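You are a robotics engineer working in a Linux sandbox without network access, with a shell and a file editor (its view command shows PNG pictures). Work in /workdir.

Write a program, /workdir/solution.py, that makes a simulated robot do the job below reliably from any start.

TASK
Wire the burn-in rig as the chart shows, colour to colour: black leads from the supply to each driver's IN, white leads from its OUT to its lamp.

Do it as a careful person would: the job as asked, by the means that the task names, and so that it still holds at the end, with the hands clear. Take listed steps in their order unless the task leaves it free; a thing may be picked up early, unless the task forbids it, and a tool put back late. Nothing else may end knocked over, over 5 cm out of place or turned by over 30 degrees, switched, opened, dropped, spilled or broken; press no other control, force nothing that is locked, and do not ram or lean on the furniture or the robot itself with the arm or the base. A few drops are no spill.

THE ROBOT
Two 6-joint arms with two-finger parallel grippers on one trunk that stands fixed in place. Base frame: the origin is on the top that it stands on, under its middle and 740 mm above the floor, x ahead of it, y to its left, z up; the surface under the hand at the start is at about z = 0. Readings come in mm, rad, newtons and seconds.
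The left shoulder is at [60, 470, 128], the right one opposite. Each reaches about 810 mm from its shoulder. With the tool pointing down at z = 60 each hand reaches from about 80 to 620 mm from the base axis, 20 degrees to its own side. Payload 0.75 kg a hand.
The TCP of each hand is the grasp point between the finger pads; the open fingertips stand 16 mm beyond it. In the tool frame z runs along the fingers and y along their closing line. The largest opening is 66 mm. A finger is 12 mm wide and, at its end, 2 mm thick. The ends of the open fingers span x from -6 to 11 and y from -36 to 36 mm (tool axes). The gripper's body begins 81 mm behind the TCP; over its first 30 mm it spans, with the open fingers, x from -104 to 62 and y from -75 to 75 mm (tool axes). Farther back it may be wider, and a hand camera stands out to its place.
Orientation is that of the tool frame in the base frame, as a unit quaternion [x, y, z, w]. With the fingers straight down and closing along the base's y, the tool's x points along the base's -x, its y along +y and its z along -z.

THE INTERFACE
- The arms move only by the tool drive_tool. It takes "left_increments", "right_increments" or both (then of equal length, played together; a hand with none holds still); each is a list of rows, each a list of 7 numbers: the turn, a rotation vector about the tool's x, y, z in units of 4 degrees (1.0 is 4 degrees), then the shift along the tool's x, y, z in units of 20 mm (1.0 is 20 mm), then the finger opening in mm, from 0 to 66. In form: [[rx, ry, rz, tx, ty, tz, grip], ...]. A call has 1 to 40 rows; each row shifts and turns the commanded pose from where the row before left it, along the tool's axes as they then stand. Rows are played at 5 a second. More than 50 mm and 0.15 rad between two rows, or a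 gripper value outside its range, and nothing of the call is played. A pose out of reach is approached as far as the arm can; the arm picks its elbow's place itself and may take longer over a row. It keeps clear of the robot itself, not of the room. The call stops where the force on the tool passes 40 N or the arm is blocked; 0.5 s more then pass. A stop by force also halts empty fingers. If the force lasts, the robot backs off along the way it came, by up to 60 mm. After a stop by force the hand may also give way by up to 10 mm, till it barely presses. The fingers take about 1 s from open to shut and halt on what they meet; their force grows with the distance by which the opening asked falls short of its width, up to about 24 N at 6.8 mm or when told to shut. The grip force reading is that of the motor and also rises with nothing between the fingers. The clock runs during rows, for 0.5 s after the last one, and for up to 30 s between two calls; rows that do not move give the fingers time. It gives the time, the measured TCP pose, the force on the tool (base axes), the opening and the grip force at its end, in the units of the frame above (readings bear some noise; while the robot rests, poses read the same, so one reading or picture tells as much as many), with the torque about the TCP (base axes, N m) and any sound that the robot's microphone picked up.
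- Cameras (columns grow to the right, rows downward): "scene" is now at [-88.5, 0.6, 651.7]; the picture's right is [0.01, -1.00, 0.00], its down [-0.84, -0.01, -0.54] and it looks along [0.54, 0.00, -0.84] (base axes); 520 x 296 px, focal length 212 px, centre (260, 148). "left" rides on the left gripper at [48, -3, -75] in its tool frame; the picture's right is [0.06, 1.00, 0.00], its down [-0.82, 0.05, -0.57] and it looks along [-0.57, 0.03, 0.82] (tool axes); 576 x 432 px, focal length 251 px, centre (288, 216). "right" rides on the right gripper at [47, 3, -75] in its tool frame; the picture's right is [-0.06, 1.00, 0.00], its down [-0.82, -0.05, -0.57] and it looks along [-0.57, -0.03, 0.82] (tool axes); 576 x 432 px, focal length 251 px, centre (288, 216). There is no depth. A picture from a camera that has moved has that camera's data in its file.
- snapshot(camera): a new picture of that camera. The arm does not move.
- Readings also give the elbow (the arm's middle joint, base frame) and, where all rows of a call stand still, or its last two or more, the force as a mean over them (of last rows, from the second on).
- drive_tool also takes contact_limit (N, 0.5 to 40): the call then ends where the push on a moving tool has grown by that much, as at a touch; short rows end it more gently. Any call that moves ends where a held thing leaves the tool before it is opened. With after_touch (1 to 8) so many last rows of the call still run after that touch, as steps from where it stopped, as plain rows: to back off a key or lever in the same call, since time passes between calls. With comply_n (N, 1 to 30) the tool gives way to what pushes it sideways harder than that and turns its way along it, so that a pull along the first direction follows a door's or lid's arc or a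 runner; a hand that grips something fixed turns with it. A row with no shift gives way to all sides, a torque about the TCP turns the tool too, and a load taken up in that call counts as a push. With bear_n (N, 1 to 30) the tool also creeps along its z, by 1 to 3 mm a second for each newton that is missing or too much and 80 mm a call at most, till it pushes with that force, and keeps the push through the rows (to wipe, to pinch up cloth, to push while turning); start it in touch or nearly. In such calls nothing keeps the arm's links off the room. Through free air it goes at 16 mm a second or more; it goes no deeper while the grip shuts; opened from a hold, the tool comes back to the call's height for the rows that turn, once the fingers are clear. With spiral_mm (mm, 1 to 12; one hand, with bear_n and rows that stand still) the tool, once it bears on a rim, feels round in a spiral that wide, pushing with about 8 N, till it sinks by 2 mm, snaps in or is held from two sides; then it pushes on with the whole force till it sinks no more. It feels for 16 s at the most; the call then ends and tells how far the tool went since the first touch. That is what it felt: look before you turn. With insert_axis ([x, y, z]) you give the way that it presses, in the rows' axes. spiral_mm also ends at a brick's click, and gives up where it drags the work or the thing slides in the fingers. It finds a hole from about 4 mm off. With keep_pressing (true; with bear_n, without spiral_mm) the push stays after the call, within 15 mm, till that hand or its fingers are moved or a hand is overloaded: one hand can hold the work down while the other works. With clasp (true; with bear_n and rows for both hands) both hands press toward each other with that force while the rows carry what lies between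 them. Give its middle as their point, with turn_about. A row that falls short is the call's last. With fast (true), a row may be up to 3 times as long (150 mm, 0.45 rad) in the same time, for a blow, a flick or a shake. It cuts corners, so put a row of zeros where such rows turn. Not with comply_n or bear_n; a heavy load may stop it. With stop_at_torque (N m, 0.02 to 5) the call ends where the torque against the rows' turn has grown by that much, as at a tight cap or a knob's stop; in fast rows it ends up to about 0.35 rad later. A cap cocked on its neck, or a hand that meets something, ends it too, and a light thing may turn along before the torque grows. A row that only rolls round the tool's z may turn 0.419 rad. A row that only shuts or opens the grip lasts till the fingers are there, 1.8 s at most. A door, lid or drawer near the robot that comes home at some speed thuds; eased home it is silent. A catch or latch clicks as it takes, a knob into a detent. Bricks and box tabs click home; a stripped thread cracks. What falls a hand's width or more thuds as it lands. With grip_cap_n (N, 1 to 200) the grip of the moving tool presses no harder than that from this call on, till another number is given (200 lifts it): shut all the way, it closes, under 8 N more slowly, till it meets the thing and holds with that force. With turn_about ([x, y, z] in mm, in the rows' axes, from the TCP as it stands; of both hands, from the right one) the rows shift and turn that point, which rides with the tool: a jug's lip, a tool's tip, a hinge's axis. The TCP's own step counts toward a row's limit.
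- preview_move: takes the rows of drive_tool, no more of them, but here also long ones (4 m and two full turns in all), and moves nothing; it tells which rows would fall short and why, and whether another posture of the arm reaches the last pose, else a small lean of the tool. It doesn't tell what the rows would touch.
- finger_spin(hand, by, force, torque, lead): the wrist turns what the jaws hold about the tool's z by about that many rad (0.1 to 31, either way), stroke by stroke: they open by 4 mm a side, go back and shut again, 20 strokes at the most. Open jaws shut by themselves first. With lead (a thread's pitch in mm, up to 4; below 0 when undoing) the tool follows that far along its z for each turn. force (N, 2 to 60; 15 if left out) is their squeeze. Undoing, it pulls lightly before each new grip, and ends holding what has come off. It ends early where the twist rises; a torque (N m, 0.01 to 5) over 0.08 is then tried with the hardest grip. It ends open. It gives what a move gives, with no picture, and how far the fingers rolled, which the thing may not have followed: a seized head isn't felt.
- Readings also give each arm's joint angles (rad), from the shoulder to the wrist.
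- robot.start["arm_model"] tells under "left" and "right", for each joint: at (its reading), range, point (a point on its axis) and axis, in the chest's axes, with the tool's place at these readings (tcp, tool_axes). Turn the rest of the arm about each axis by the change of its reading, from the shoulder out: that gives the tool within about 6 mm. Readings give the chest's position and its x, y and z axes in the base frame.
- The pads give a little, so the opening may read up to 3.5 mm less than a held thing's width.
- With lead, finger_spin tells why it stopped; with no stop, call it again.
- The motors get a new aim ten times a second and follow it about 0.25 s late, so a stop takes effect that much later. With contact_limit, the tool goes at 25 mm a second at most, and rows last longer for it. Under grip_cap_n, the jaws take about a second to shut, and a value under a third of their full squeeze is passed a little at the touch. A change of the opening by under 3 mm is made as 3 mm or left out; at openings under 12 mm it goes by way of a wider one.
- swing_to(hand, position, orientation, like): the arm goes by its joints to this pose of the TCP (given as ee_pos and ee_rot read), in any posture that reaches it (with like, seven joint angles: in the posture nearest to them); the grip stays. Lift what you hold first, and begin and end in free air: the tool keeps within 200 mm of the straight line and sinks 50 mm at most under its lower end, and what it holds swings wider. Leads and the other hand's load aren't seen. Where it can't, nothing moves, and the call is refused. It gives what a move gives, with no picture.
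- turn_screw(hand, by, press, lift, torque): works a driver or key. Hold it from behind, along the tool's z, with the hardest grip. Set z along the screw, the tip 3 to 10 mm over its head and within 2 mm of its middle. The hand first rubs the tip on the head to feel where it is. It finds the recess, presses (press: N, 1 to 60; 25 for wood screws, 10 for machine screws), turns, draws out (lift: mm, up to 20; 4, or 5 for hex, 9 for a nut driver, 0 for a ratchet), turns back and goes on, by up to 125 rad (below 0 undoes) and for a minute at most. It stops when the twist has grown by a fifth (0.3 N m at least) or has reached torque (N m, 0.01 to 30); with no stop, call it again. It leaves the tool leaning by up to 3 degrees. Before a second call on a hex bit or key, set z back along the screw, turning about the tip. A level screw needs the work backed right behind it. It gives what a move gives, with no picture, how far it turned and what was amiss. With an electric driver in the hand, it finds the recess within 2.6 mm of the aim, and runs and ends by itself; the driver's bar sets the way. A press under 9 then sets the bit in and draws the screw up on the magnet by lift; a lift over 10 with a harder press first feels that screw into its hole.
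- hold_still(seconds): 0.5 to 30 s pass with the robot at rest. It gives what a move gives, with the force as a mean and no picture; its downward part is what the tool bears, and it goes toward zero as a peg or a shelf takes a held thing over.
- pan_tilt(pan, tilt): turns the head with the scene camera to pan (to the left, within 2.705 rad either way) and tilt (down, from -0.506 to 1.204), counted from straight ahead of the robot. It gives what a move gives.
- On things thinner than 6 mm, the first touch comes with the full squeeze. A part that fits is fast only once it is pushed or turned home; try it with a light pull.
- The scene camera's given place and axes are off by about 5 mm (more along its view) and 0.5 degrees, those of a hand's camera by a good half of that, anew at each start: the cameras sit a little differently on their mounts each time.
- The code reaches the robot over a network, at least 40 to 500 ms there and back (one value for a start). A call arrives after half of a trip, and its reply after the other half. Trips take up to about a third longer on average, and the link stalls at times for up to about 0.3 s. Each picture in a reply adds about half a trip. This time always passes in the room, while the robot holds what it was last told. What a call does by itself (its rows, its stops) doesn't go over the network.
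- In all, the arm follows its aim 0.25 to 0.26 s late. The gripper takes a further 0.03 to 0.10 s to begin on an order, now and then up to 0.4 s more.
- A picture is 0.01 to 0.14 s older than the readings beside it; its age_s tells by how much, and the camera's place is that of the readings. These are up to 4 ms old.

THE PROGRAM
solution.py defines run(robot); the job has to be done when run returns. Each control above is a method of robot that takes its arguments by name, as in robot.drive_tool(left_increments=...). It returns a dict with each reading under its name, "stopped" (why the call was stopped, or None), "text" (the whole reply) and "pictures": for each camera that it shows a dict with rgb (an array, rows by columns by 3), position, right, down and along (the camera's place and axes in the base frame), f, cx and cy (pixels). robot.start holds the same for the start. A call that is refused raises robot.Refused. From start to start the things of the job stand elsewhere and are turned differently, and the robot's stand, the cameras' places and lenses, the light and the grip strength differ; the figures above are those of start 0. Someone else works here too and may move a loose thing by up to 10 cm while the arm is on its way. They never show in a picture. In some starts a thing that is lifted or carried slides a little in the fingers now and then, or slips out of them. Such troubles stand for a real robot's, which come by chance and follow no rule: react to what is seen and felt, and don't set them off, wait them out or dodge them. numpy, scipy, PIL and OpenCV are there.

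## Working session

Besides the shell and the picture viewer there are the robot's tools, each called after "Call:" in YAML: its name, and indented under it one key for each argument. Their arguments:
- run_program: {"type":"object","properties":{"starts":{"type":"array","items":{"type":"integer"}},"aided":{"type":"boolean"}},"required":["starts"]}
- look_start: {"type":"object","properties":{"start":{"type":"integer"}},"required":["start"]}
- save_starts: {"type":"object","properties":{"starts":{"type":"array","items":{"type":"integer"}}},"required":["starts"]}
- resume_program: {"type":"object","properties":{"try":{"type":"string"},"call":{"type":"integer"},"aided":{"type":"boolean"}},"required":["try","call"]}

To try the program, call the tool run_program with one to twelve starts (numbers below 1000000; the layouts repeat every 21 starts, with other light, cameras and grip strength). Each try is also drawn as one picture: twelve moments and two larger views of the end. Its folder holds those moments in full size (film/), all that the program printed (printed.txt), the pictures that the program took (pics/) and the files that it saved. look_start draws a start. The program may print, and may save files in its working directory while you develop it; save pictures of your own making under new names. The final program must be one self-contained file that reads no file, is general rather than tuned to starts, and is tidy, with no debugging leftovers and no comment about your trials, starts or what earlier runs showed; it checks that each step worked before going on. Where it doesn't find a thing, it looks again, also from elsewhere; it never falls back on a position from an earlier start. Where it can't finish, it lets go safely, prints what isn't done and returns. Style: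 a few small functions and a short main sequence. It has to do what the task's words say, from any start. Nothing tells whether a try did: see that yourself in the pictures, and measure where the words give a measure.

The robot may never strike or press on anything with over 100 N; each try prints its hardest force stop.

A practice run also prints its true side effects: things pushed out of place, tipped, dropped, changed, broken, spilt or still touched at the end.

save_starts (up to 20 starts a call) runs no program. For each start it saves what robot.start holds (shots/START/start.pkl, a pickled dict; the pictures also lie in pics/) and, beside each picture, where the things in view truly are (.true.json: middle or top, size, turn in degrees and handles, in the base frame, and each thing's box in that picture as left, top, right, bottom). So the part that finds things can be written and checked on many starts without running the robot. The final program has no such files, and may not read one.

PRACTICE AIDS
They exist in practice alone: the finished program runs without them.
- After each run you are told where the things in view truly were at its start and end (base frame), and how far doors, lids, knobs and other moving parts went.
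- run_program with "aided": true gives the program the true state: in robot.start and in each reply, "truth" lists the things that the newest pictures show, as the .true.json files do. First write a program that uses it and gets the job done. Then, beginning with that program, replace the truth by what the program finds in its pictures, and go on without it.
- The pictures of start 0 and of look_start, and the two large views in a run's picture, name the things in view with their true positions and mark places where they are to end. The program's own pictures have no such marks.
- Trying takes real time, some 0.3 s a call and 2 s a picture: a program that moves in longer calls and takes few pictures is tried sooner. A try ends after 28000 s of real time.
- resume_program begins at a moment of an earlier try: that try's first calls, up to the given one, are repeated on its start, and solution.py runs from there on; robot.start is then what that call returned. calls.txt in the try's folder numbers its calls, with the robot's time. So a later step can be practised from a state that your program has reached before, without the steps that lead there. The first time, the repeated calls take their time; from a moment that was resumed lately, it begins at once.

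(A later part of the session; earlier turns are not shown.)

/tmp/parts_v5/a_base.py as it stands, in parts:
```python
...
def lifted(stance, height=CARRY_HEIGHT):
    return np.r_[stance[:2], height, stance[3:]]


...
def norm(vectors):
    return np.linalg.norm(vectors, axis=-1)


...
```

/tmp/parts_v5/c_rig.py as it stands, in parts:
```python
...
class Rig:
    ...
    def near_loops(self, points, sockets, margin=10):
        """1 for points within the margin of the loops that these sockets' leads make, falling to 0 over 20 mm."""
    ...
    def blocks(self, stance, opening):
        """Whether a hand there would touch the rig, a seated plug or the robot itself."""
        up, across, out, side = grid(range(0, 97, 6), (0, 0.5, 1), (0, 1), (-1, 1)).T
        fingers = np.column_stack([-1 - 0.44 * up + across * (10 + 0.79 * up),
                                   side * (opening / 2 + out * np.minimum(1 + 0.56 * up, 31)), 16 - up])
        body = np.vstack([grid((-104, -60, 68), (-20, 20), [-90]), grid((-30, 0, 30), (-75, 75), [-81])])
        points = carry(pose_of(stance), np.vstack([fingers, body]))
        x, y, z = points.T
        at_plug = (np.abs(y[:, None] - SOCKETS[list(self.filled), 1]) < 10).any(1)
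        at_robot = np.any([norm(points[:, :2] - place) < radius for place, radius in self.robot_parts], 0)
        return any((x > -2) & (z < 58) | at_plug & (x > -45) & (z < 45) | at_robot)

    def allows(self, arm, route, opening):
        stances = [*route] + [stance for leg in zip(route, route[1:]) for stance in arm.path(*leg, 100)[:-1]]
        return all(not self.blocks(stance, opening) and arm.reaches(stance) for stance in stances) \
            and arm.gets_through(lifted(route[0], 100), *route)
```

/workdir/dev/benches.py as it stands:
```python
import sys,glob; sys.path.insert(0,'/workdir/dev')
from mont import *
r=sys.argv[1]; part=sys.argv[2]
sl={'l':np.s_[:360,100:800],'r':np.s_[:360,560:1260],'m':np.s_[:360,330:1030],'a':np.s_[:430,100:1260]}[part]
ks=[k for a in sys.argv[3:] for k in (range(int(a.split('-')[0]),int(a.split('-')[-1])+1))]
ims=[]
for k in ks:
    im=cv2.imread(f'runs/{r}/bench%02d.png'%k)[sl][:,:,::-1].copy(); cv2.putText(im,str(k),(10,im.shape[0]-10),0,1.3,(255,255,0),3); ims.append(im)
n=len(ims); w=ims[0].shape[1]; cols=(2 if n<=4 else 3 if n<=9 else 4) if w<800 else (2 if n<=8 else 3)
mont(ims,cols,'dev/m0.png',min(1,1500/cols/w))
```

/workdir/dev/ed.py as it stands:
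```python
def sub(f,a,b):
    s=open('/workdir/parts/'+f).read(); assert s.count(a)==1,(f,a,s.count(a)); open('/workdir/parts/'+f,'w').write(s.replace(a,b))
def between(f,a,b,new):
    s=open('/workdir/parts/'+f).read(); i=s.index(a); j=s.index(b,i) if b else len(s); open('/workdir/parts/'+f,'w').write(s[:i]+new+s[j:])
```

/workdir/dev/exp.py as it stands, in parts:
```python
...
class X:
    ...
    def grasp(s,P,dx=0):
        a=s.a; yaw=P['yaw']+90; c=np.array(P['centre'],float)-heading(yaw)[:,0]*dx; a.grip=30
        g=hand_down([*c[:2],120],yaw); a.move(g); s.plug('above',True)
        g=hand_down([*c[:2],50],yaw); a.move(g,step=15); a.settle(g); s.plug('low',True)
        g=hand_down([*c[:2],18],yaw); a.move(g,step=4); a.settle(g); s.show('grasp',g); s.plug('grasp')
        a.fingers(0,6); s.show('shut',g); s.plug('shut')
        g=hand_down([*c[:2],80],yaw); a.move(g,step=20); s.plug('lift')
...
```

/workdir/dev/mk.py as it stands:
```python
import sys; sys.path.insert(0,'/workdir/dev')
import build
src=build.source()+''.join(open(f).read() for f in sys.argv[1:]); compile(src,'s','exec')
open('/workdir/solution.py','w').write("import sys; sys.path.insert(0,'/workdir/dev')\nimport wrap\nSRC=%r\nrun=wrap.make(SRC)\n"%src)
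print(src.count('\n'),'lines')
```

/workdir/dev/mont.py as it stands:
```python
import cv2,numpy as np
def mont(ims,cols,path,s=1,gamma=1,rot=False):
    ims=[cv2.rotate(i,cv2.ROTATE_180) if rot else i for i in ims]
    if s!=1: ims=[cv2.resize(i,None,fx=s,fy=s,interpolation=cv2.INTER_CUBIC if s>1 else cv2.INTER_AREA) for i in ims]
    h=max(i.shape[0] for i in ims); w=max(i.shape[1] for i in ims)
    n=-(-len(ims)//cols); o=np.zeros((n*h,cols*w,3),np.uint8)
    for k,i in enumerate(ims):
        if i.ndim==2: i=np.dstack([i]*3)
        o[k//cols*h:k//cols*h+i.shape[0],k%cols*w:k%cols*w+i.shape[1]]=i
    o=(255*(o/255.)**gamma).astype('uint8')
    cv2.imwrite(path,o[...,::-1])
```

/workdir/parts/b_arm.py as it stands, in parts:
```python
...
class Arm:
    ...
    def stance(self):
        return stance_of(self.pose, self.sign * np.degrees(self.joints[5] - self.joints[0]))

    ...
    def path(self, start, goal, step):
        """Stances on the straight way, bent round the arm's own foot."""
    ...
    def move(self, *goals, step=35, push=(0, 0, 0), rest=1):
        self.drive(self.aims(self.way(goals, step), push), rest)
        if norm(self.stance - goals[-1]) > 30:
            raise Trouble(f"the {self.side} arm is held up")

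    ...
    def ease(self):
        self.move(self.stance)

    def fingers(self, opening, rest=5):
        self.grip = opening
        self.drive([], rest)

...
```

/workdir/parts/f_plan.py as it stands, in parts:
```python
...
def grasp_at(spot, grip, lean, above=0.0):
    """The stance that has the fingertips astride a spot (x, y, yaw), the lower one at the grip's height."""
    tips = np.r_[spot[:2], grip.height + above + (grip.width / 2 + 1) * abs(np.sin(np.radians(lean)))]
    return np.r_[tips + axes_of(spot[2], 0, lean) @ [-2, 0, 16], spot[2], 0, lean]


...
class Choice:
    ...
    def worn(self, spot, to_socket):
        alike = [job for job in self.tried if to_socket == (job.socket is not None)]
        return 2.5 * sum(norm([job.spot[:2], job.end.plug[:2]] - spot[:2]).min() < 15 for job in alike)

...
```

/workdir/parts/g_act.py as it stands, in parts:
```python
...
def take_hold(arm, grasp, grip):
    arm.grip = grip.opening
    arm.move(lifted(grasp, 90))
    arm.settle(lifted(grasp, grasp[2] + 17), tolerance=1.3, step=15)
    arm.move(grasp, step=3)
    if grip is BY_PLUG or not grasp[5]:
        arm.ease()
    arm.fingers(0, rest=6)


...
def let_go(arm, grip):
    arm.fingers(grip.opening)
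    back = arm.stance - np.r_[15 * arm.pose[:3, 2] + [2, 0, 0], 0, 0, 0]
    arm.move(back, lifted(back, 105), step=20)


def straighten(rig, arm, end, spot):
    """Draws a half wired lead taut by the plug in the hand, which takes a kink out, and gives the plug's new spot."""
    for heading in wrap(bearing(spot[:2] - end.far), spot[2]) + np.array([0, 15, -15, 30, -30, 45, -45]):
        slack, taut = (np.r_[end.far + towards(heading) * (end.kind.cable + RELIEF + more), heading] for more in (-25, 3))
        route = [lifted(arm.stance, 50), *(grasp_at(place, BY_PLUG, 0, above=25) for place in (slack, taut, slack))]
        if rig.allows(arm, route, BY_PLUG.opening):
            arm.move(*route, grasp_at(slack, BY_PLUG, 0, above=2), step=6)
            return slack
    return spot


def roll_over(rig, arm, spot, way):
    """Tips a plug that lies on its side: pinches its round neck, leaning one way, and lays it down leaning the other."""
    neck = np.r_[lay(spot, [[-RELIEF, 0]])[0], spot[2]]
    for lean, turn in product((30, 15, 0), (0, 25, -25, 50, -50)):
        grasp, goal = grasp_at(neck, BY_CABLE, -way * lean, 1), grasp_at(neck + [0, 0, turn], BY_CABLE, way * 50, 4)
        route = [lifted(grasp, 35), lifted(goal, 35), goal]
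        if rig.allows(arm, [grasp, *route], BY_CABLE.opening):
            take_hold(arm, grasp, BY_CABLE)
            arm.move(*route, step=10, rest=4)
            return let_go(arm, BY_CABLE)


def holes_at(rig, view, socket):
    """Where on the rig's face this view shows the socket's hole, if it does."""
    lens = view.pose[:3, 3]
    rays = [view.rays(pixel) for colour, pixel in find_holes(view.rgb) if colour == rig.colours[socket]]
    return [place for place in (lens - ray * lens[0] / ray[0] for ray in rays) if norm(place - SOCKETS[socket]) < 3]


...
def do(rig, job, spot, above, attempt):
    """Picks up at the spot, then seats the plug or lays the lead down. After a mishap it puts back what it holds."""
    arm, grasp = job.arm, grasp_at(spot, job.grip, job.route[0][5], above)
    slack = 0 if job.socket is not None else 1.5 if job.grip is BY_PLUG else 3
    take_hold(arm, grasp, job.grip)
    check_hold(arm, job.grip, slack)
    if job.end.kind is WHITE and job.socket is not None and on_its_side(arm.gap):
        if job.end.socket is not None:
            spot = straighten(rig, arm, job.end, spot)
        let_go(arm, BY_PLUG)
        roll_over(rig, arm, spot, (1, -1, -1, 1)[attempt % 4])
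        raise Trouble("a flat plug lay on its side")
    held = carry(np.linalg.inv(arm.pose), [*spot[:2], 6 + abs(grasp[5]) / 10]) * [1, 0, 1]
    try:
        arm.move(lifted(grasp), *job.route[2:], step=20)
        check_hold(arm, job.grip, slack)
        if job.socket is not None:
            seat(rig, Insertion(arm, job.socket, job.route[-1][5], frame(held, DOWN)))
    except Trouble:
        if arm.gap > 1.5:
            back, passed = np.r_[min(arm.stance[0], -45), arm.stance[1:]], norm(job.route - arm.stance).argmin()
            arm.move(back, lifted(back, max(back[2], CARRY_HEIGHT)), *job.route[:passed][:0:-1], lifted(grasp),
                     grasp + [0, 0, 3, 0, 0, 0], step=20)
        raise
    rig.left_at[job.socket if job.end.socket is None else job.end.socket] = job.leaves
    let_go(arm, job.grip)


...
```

```bash
cd /workdir; python3 dev/benches.py 031_start16 r 1-11; grep -v "height\|leads\|TROUBLE\|close" runs/031_start16/detail.txt | cut -c1-130
```

```text
== cycle 1 filled 12 t 2876.8 call 4 real 1
  job r white plug [-147.7 -178.4   80. ] lean 0.0 -> -159 [ -75 -159    0    0]
   held 10.8 off [-0.8 -1.2 -0.6  0.1 -0.  -0.1]
   held 2.3 off [ 0.7 -0.9 -0.4 -0.  -0.   0.1]
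  heard pop roll_over
   rolled None [-131.6 -205.3  103.5   79.8    0.7   50.7] 14.0
   inspected 11
== cycle 2 filled 11 t 2982.5 call 83 real 51
  job r white plug [-147.5 -175.9   70. ] lean 0.0 -> -159 [ -75 -159    0    0]
   held 16.9 off [ 0.7  2.  -0.2 -0.3  0.5 -0. ]
== cycle 3 filled 11 t 3019.7 call 128 real 78
  job r white plug [-147.  -174.8   70.8] lean 0.0 -> -159 [ -75 -159    0    0]
   held 16.0 off [-1.4  0.4 -1.3  0.1 -0.2 -0.1]
== cycle 4 filled 11 t 3087.6 call 171 real 105
  pile white [-147.5 -173. ] on white [-131.6 -417.9]
  job r black plug [ -25.8 -220.8   -9.8] lean 22.0 -> shift [-108.2 -278.1 -105.2   11. ]
== cycle 5 filled 11 t 3154.4 call 218 real 134
  job r black plug [ -26.  -220.5  -10. ] lean 22.0 -> shift [-108.4 -277.8 -105.3   11. ]
   held 14.2 off [ 0.6 -0.3  1.6  0.   0.1  0.1]
== cycle 6 filled 11 t 3218.3 call 264 real 169
  job r black plug [-101.5 -279.   -90.4] lean 0.0 -> -207 [ -75 -207    0    0]
   held 12.8 off [-0.2  0.6 -0.1  0.1 -0.  -0.1]
   in hand [-2.6  0.  10.9] -> [-1.7  0.   8.2] pitch -7 gap 12.8 hole [ 0.  -0.1 -0. ]
   felt 2.4
   press True 8.6 [5.7, 2.6, 2.4]
== cycle 7 filled 12 t 3292.8 call 327 real 226
  job r white plug [-153.5 -156.5   77. ] lean 0.0 -> -159 [ -75 -159    0    0]
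   held 15.1 off [ 0.9 -1.4 -0.5  0.   0.1 -0.4]
== cycle 8 filled 12 t 3396.6 call 370 real 256
  job r white plug [-150.4 -156.6   77.3] lean 0.0 -> -159 [ -75 -159    0    0]
   held 10.8 off [-2.3  1.9  0.1  0.  -0.2 -0.2]
   held 2.9 off [-1.5  0.3  0.2 -0.  -0.1  0.1]
   rolled None [-185.4 -175.4  104.9   78.4    0.3  -50. ] 13.7
== cycle 9 filled 12 t 3463.8 call 423 real 296
  job r white plug [-150.2 -153.4   70.5] lean 0.0 -> shift [-329.1 -115.   123.2    0. ]
   held 10.8 off [ 1.2  0.   1.4  0.  -0.1 -0.1]
== cycle 10 filled 12 t 3550.3 call 471 real 333
  pile white [ -70.4 -269.3] on white [-426.9 -234.6]
  job r white plug [ -70.4 -269.3   91.2] lean 0.0 -> shift [-129.3 -431.   121.5    0. ]
   held 11.0 off [-1.8  0.7 -1.3  0.1 -0.2  0.3]
== cycle 11 filled 12 t 3626.4 call 527 real 371
end real 391 cpu 43
```

View /workdir/dev/m0.png

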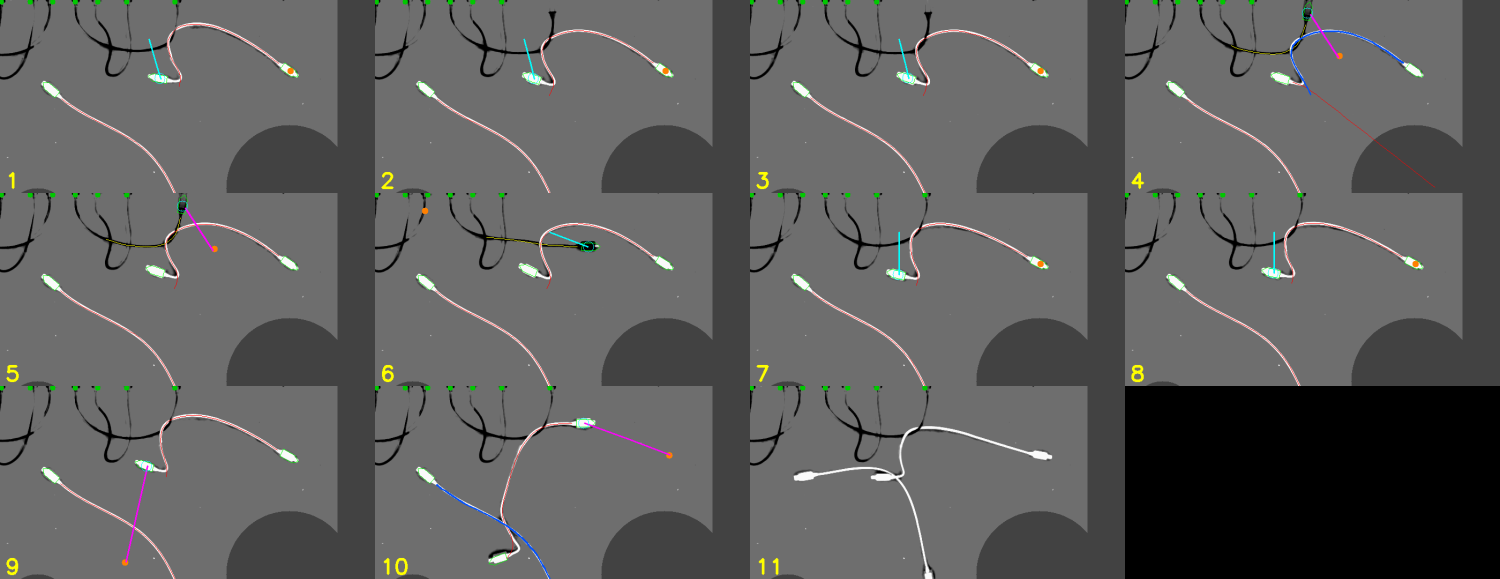

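```bash
cd /workdir && python3 - <<'E'
import sys; sys.path.insert(0,'dev')
from ed import *
sub('c_rig.py','''        """Whether a hand there would touch the rig, a seated plug or the robot itself."""''','''        """Whether a hand there would touch the rig, a seated plug or the robot itself, or come down on a loop."""''')
sub('c_rig.py','''        return any((x > -2) & (z < 58) | at_plug & (x > -45) & (z < 45) | at_robot)
''','''        at_loop = (self.near_loops(points, self.filled, 0) > 0) & (norm(points - stance[:3]) > 70)
        return any((x > -2) & (z < 58) | at_plug & (x > -45) & (z < 45) | at_loop & (z < 40) | at_robot)
''')
sub('f_plan.py','return 2.5 * sum(norm','return 4 * sum(norm')
E
python3 dev/res.py 029_start16 29 14
```

```text
1206 lines
['== cycle 29 filled 12 t 2874.0 call 1780 real 1494\n']
```

Call:
resume_program:
  try: "029_start16"
  call: 1780
  aided: true

```text
start 16: the program ran to its end; ended at 4053 s after 786 calls; force stops 1, the hardest at 51 N; side effects: none; picture: runs/032_start16/film.png
truly, at the start (base frame, mm): black lead middle [336.0, 196.0, 4.0]; round plug middle [284.0, 343.0, 6.0], turned 11.0 degrees; round plug middle [400.0, 54.0, 6.0], turned -157.0 degrees; black lead middle [371.0, -181.0, 3.0]; round plug middle [386.0, -25.0, 6.0], turned -5.0 degrees; round plug middle [366.0, -336.0, 8.0], turned -172.0 degrees; black lead middle [360.0, 169.0, 3.0]; round plug middle [367.0, 319.0, 6.0], turned 15.0 degrees; round plug middle [341.0, 18.0, 6.0], turned -172.0 degrees; black lead middle [338.0, -294.0, 3.0]; round plug middle [365.0, -141.0, 6.0], turned -13.0 degrees; round plug middle [336.0, -450.0, 7.0], turned -174.0 degrees; white lead middle [146.0, 198.0, 3.0]; flat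 plug middle [188.0, 375.0, 6.0], turned -2.0 degrees; flat plug middle [106.0, 21.0, 6.0], turned -175.0 degrees; white lead middle [258.0, -217.0, 3.0]
truly, at the end (base frame, mm): black lead middle [337.0, 64.0, 26.0]; round plug middle [407.0, 157.0, 36.0], turned -90.0 degrees; round plug middle [407.0, -29.0, 37.0], turned -91.0 degrees; black lead middle [341.0, -171.0, 21.0]; round plug middle [407.0, -71.0, 36.0], turned -89.0 degrees; black lead middle [324.0, 49.0, 19.0]; round plug middle [407.0, 13.0, 36.0], turned -90.0 degrees; black lead middle [326.0, -146.0, 24.0]; round plug middle [407.0, -113.0, 36.0], turned -90.0 degrees; white lead middle [314.0, 190.0, 20.0]; flat plug middle [407.0, 269.0, 36.0], turned -90.0 degrees; flat plug middle [407.0, 109.0, 36.0], turned -90.0 degrees; white lead middle [312.0, -315.0, 16.0]; flat plug middle [407.0, -299.0, 35.0], turned -91.0 degrees; flat plug middle [406.0, -369.0, 36.0], turned -90.0 degrees; white lead middle [314.0, 276.0, 18.0]
Looking again: a flat plug lay on its side
Looking again: the right hand holds 16.9 mm and not 14
Looking again: the right arm did not get there: stopped in row 1 (right hand): the force on the tool passed its limit at 51 N (the readings are from after the stop); the commanded pose is now the measured one
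Looking again: the right hand holds 16.9 mm and not 14
Looking again: the right hand holds 16.9 mm and not 14
Looking again: the right hand holds 16.4 mm and not 14
Looking again: a flat plug lay on its side
Looking again: the right hand holds 16.4 mm and not 14
filled 14
```

```bash
cd /workdir; python3 dev/benches.py 032_start16 r 1-12; grep -v "height\|leads\|TROUBLE\|close" runs/032_start16/detail.txt | cut -c1-130
```

```text
== cycle 1 filled 12 t 2876.8 call 4 real 1
  job r white plug [-147.8 -178.2   80.5] lean 0.0 -> -159 [ -75 -159    0    0]
   held 11.0 off [-0.2 -0.1 -0.8  0.  -0.  -0.2]
   held 4.3 off [ 1.4  1.1  0.1  0.3  0.4 -0.2]
   rolled None [-141.8 -221.2  104.6   30.5    0.6   49.9] 14.4
== cycle 2 filled 12 t 2899.4 call 57 real 41
  job r white plug [-129.7 -176.    27.8] lean 0.0 -> -159 [ -75 -159    0    0]
   held 16.9 off [-1.   0.5  0.4  0.4  0.3  0. ]
== cycle 3 filled 12 t 2985.1 call 100 real 71
  job r white plug [-130.7 -417.8 -121.1] lean 0.0 -> -319 [ -75 -319    0    0]
   held 11.0 off [-0.2 -0.1  0.7  0.1 -0.1  0.1]
== cycle 4 filled 12 t 3050.2 call 151 real 106
  job l white plug [-169.4   22.9 -130.3] lean 0.0 -> shift [-188.2  104.6 -125.2    0. ]
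   held 12.8 off [ 1.3 -1.2  2.  -0.1  0.   0.2]
== cycle 5 filled 12 t 3186.9 call 199 real 137
  job r white plug [-131.8 -172.    26.4] lean 0.0 -> shift [-311.7 -154.    93.5    0. ]
   held 16.9 off [ 0.9  0.5  0.2  0.1  0.1 -0.1]
== cycle 6 filled 12 t 3208.7 call 245 real 170
  job r white plug [-132.1 -170.3   27.1] lean 0.0 -> -159 [ -75 -159    0    0]
   held 16.9 off [-0.3 -0.2 -0.1 -0.1  0.1 -0.2]
== cycle 7 filled 12 t 3276.8 call 289 real 207
  job r white plug [-401.2 -204.9   53. ] lean 0.0 -> shift [-221.4 -266.9   85.2    0. ]
   held 12.8 off [-0.7  0.5  0.8  0.1  0.2 -0. ]
== cycle 8 filled 12 t 3344.0 call 334 real 244
  job r white plug [-134.4 -168.9   26. ] lean 0.0 -> -159 [ -75 -159    0    0]
   held 16.4 off [-0.1 -1.5 -0.5 -0.3  0.1 -0.1]
== cycle 9 filled 12 t 3415.4 call 387 real 287
  job r white plug [-135.9 -414.9 -115.4] lean 0.0 -> -403 [ -75 -403    0    0]
   held 10.8 off [ 0.7 -0.4 -0.4  0.2 -0.   0.4]
   rolled None [-139.4 -415.2  107.9 -111.3   -0.4    1.2] 23.8
== cycle 10 filled 12 t 3485.2 call 440 real 323
  job r white plug [-134.8 -167.5   24. ] lean 0.0 -> shift [-373.4 -149.   131.7    0. ]
   held 16.4 off [ 1.1 -1.2  0.1  0.2  0.2 -0.3]
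   inspected 12
== cycle 11 filled 12 t 3624.7 call 521 real 386
  job r white cable [-123.3 -386.3   67.5] lean 0.0 -> shift [-345.7 -192.2    7.     0. ]
   held 1.6 off [-1.1  0.9  1.2  0.1  0.  -0.3]
== cycle 12 filled 12 t 3661.7 call 576 real 432
  job r white plug [-222.  -263.8  -95.6] lean 0.0 -> -319 [ -75 -319    0    0]
   held 12.8 off [ 1.1 -1.1  0.2  0.  -0.1  0.1]
   in hand [-1.1 -0.  11.2] -> [-0.3 -0.   9.7] pitch -0 gap 12.8 hole [0.  0.3 0.5]
   felt 2.3
   press True 7.8 [4.6, 2.0, 0.3]
== cycle 13 filled 13 t 3735.9 call 645 real 506
  job r white plug [-187.   -27.    99.9] lean 0.0 -> -249 [ -75 -249    0    0]
   held 12.8 off [ 0.3 -0.2  0.9 -0.1  0.2 -0.1]
   in hand [-2.2  0.  11.9] -> [-1.1  0.2  9.8] pitch -3 gap 12.8 hole [ 0.  -0.1  0.1]
   felt 2.0
   press True 8.1 [3.9, 1.3, -1.5]
== cycle 14 filled 14 t 3847.2 call 711 real 570
  job r white plug [-353.  -221.3  166. ] lean 0.0 -> shift [-391.  -161.5  175.8    0. ]
   held 10.8 off [ 0.6  0.8 -0.4  0.3  0.2 -0.4]
== cycle 15 filled 14 t 3955.0 call 756 real 606
end real 625 cpu 66
```

```bash
cd /workdir && sed -n '/== cycle 3 /,/== cycle 4/p' runs/032_start16/fine.txt | grep -v "sweep\|views_ac\|park" | cut -c1-170 | tail -22;  sed -n '/== cycle 1 /,/== cycle 2/p' runs/032_start16/fine.txt | grep -v "sweep\|views_ac\|park" | cut -c1-170 | tail -13
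```

```text
  leads white 4 []
  job r white plug [-130.7 -417.8 -121.1] lean 0.0 -> -319 [ -75 -319    0    0]
     3080.1 look_closely r [-130.8 -418.8  100.2 -121.3    0.2    0.2] 66.1 [-0.6, -0.5, 3.8]  
   close [-1.9 -0.3  3.8] crowding 0.00
     3081.7 take_hold r [-131.3 -414.6   89.5 -117.4   -0.1   -0.1] 24.5 [-0.3, 0.0, 3.9]  
     3083.4 take_hold r [-131.9 -417.6   34.5 -117.2   -0.2   -0. ] 24.5 [0.2, 0.4, 4.5]  
     3084.7 take_hold r [-131.8 -417.    34.5 -117.4    0.3    0.3] 24.5 [-3.1, -0.6, 2.6]  
     3086.8 take_hold r [-131.8 -416.8   17.4 -117.2   -0.1    0.1] 24.5 [0.6, 1.0, 4.6]  
     3087.9 take_hold r [-131.9 -416.4   17.4 -117.2   -0.1    0.1] 24.5 [0.8, -1.0, -4.1]  
     3090.0 take_hold r [-131.8 -416.4   17.7 -117.2   -0.1    0.1] 11.0 [0.8, -0.4, 0.4]  
   held 11.0 off [-0.2 -0.1  0.7  0.1 -0.1  0.1]
     3091.9 let_go r [-131.6 -416.4   17.8 -117.2   -0.1    0.1] 23.9 [0.0, 0.3, -2.4]  
     3093.8 let_go r [-132.6 -415.4  107.8 -117.2   -0.5    0.6] 23.9 [1.3, 0.0, -5.3]  
     3095.6 take_hold r [-125.3 -393.9   93.5 -117.2   -0.7   15.5] 13.9 [7.0, 0.9, 1.1]  
     3097.3 take_hold r [-125.1 -394.7   33.1 -117.5   -0.3   15. ] 13.9 [0.2, 0.7, 5.3]  
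     3099.4 take_hold r [-125.3 -393.6   17.2 -117.2   -0.4   15.1] 14.0 [-2.9, 1.0, 14.2]  
     3100.3 take_hold r [-128.7 -391.6   16.1 -117.3   -0.3   14.3] 5.4 [-0.8, -0.1, 4.9]  stopped in row 1 (right hand): the force on the tool passed its limit at 51 N (
  TROUBLE in drive : the right arm did not get there: stopped in row 1 (right hand): the force on the tool passed its limit at 51 N (the readings are from after the stop)
     3102.4 stand_clear r [-124.8 -393.    18.7 -116.7   -0.1   15.4] 23.2 [4.4, -3.5, 3.9]  
     3104.3 stand_clear r [-126.9 -391.9  104.1 -116.4   -0.6   15.1] 24.5 [1.7, -0.5, -6.6]  
     3109.6 anchor r [-162.7 -370.3  297.1    0.2   -0.5   -0.6] 66.1 [0.7, -0.6, 2.1]  
== cycle 4 filled 12 t 3050.2 call 151 real 106
     2944.5 take_hold r [-161.6 -200.3   31.5   80.6    0.5  -29.9] 13.9 [-0.2, 2.1, 4.3]  
     2945.6 take_hold r [-162.  -202.6   31.9   80.2   -0.1  -30. ] 13.9 [1.1, -0.5, -6.2]  
     2946.7 take_hold r [-161.8 -201.    32.2   80.6    0.2  -29.8] 13.9 [-2.0, -0.8, -3.4]  
     2948.8 take_hold r [-160.4 -200.2   17.7   80.6    0.4  -30.1] 13.7 [-8.5, -1.2, 19.5]  
     2950.9 take_hold r [-159.5 -200.2   15.8   80.8    0.4  -30.2] 4.3 [-0.7, 1.6, 6.0]  
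   held 4.3 off [ 1.4  1.1  0.1  0.3  0.4 -0.2]
     2956.1 roll_over r [-145.8 -211.7   15.3   30.4    0.5   49.8] 4.3 [0.7, 1.9, 4.8]  
     2958.0 let_go r [-146.6 -210.4   16.9   30.3    0.3   50.4] 12.6 [-1.9, 0.1, 13.7]  
     2959.9 let_go r [-141.8 -221.2  104.6   30.5    0.6   49.9] 14.4 [-1.0, 1.4, -5.5]  
   rolled None [-141.8 -221.2  104.6   30.5    0.6   49.9] 14.4
  TROUBLE in do : a flat plug lay on its side
     2963.5 anchor r [-162.8 -368.1  302.4    0.2    0.3   -0.2] 66.1 [0.5, 0.6, 3.6]  
== cycle 2 filled 12 t 2899.4 call 57 real 41
```

View /workdir/dev/m0.png

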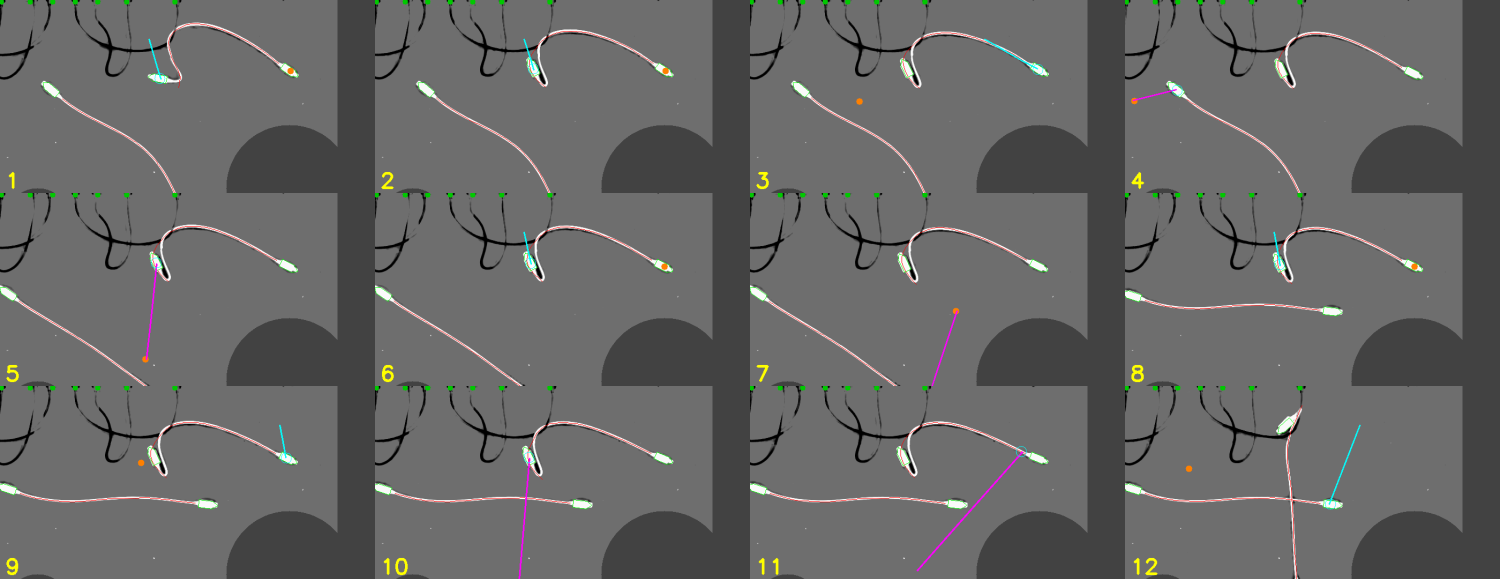

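```bash
cd /workdir && python3 - <<'E'
import sys; sys.path.insert(0,'dev')
from ed import *
between('g_act.py','def straighten','def holes_at','''def roll_over(rig, arm, spot, way):
    """Lays down a plug that was lying on its side, so far turned that it tips onto its face."""
    for lean, turn in product((50 * way, -50 * way), (0, 25, -25)):
        goal = grasp_at(spot + [0, 0, turn], BY_PLUG, lean, above=5)
        if rig.allows(arm, [lifted(goal, 50), goal], BY_PLUG.opening):
            arm.move(lifted(arm.stance, 50), lifted(goal, 50), goal, step=10)
            break
    let_go(arm, BY_PLUG)


''')
sub('g_act.py','''        if job.end.socket is not None:
            spot = straighten(rig, arm, job.end, spot)
        let_go(arm, BY_PLUG)
''','')
sub('g_act.py','''    arm.move(grasp, step=3)
    if grip is BY_PLUG or not grasp[5]:
        arm.ease()
    arm.fingers(0, rest=6)
''','''    for opening in (8, 0) if grip is BY_CABLE else [0]:
        arm.move(grasp, step=3)
        arm.ease()
        arm.fingers(opening, rest=6)
''')
E
python3 dev/mk.py
```

```text
1171 lines
```

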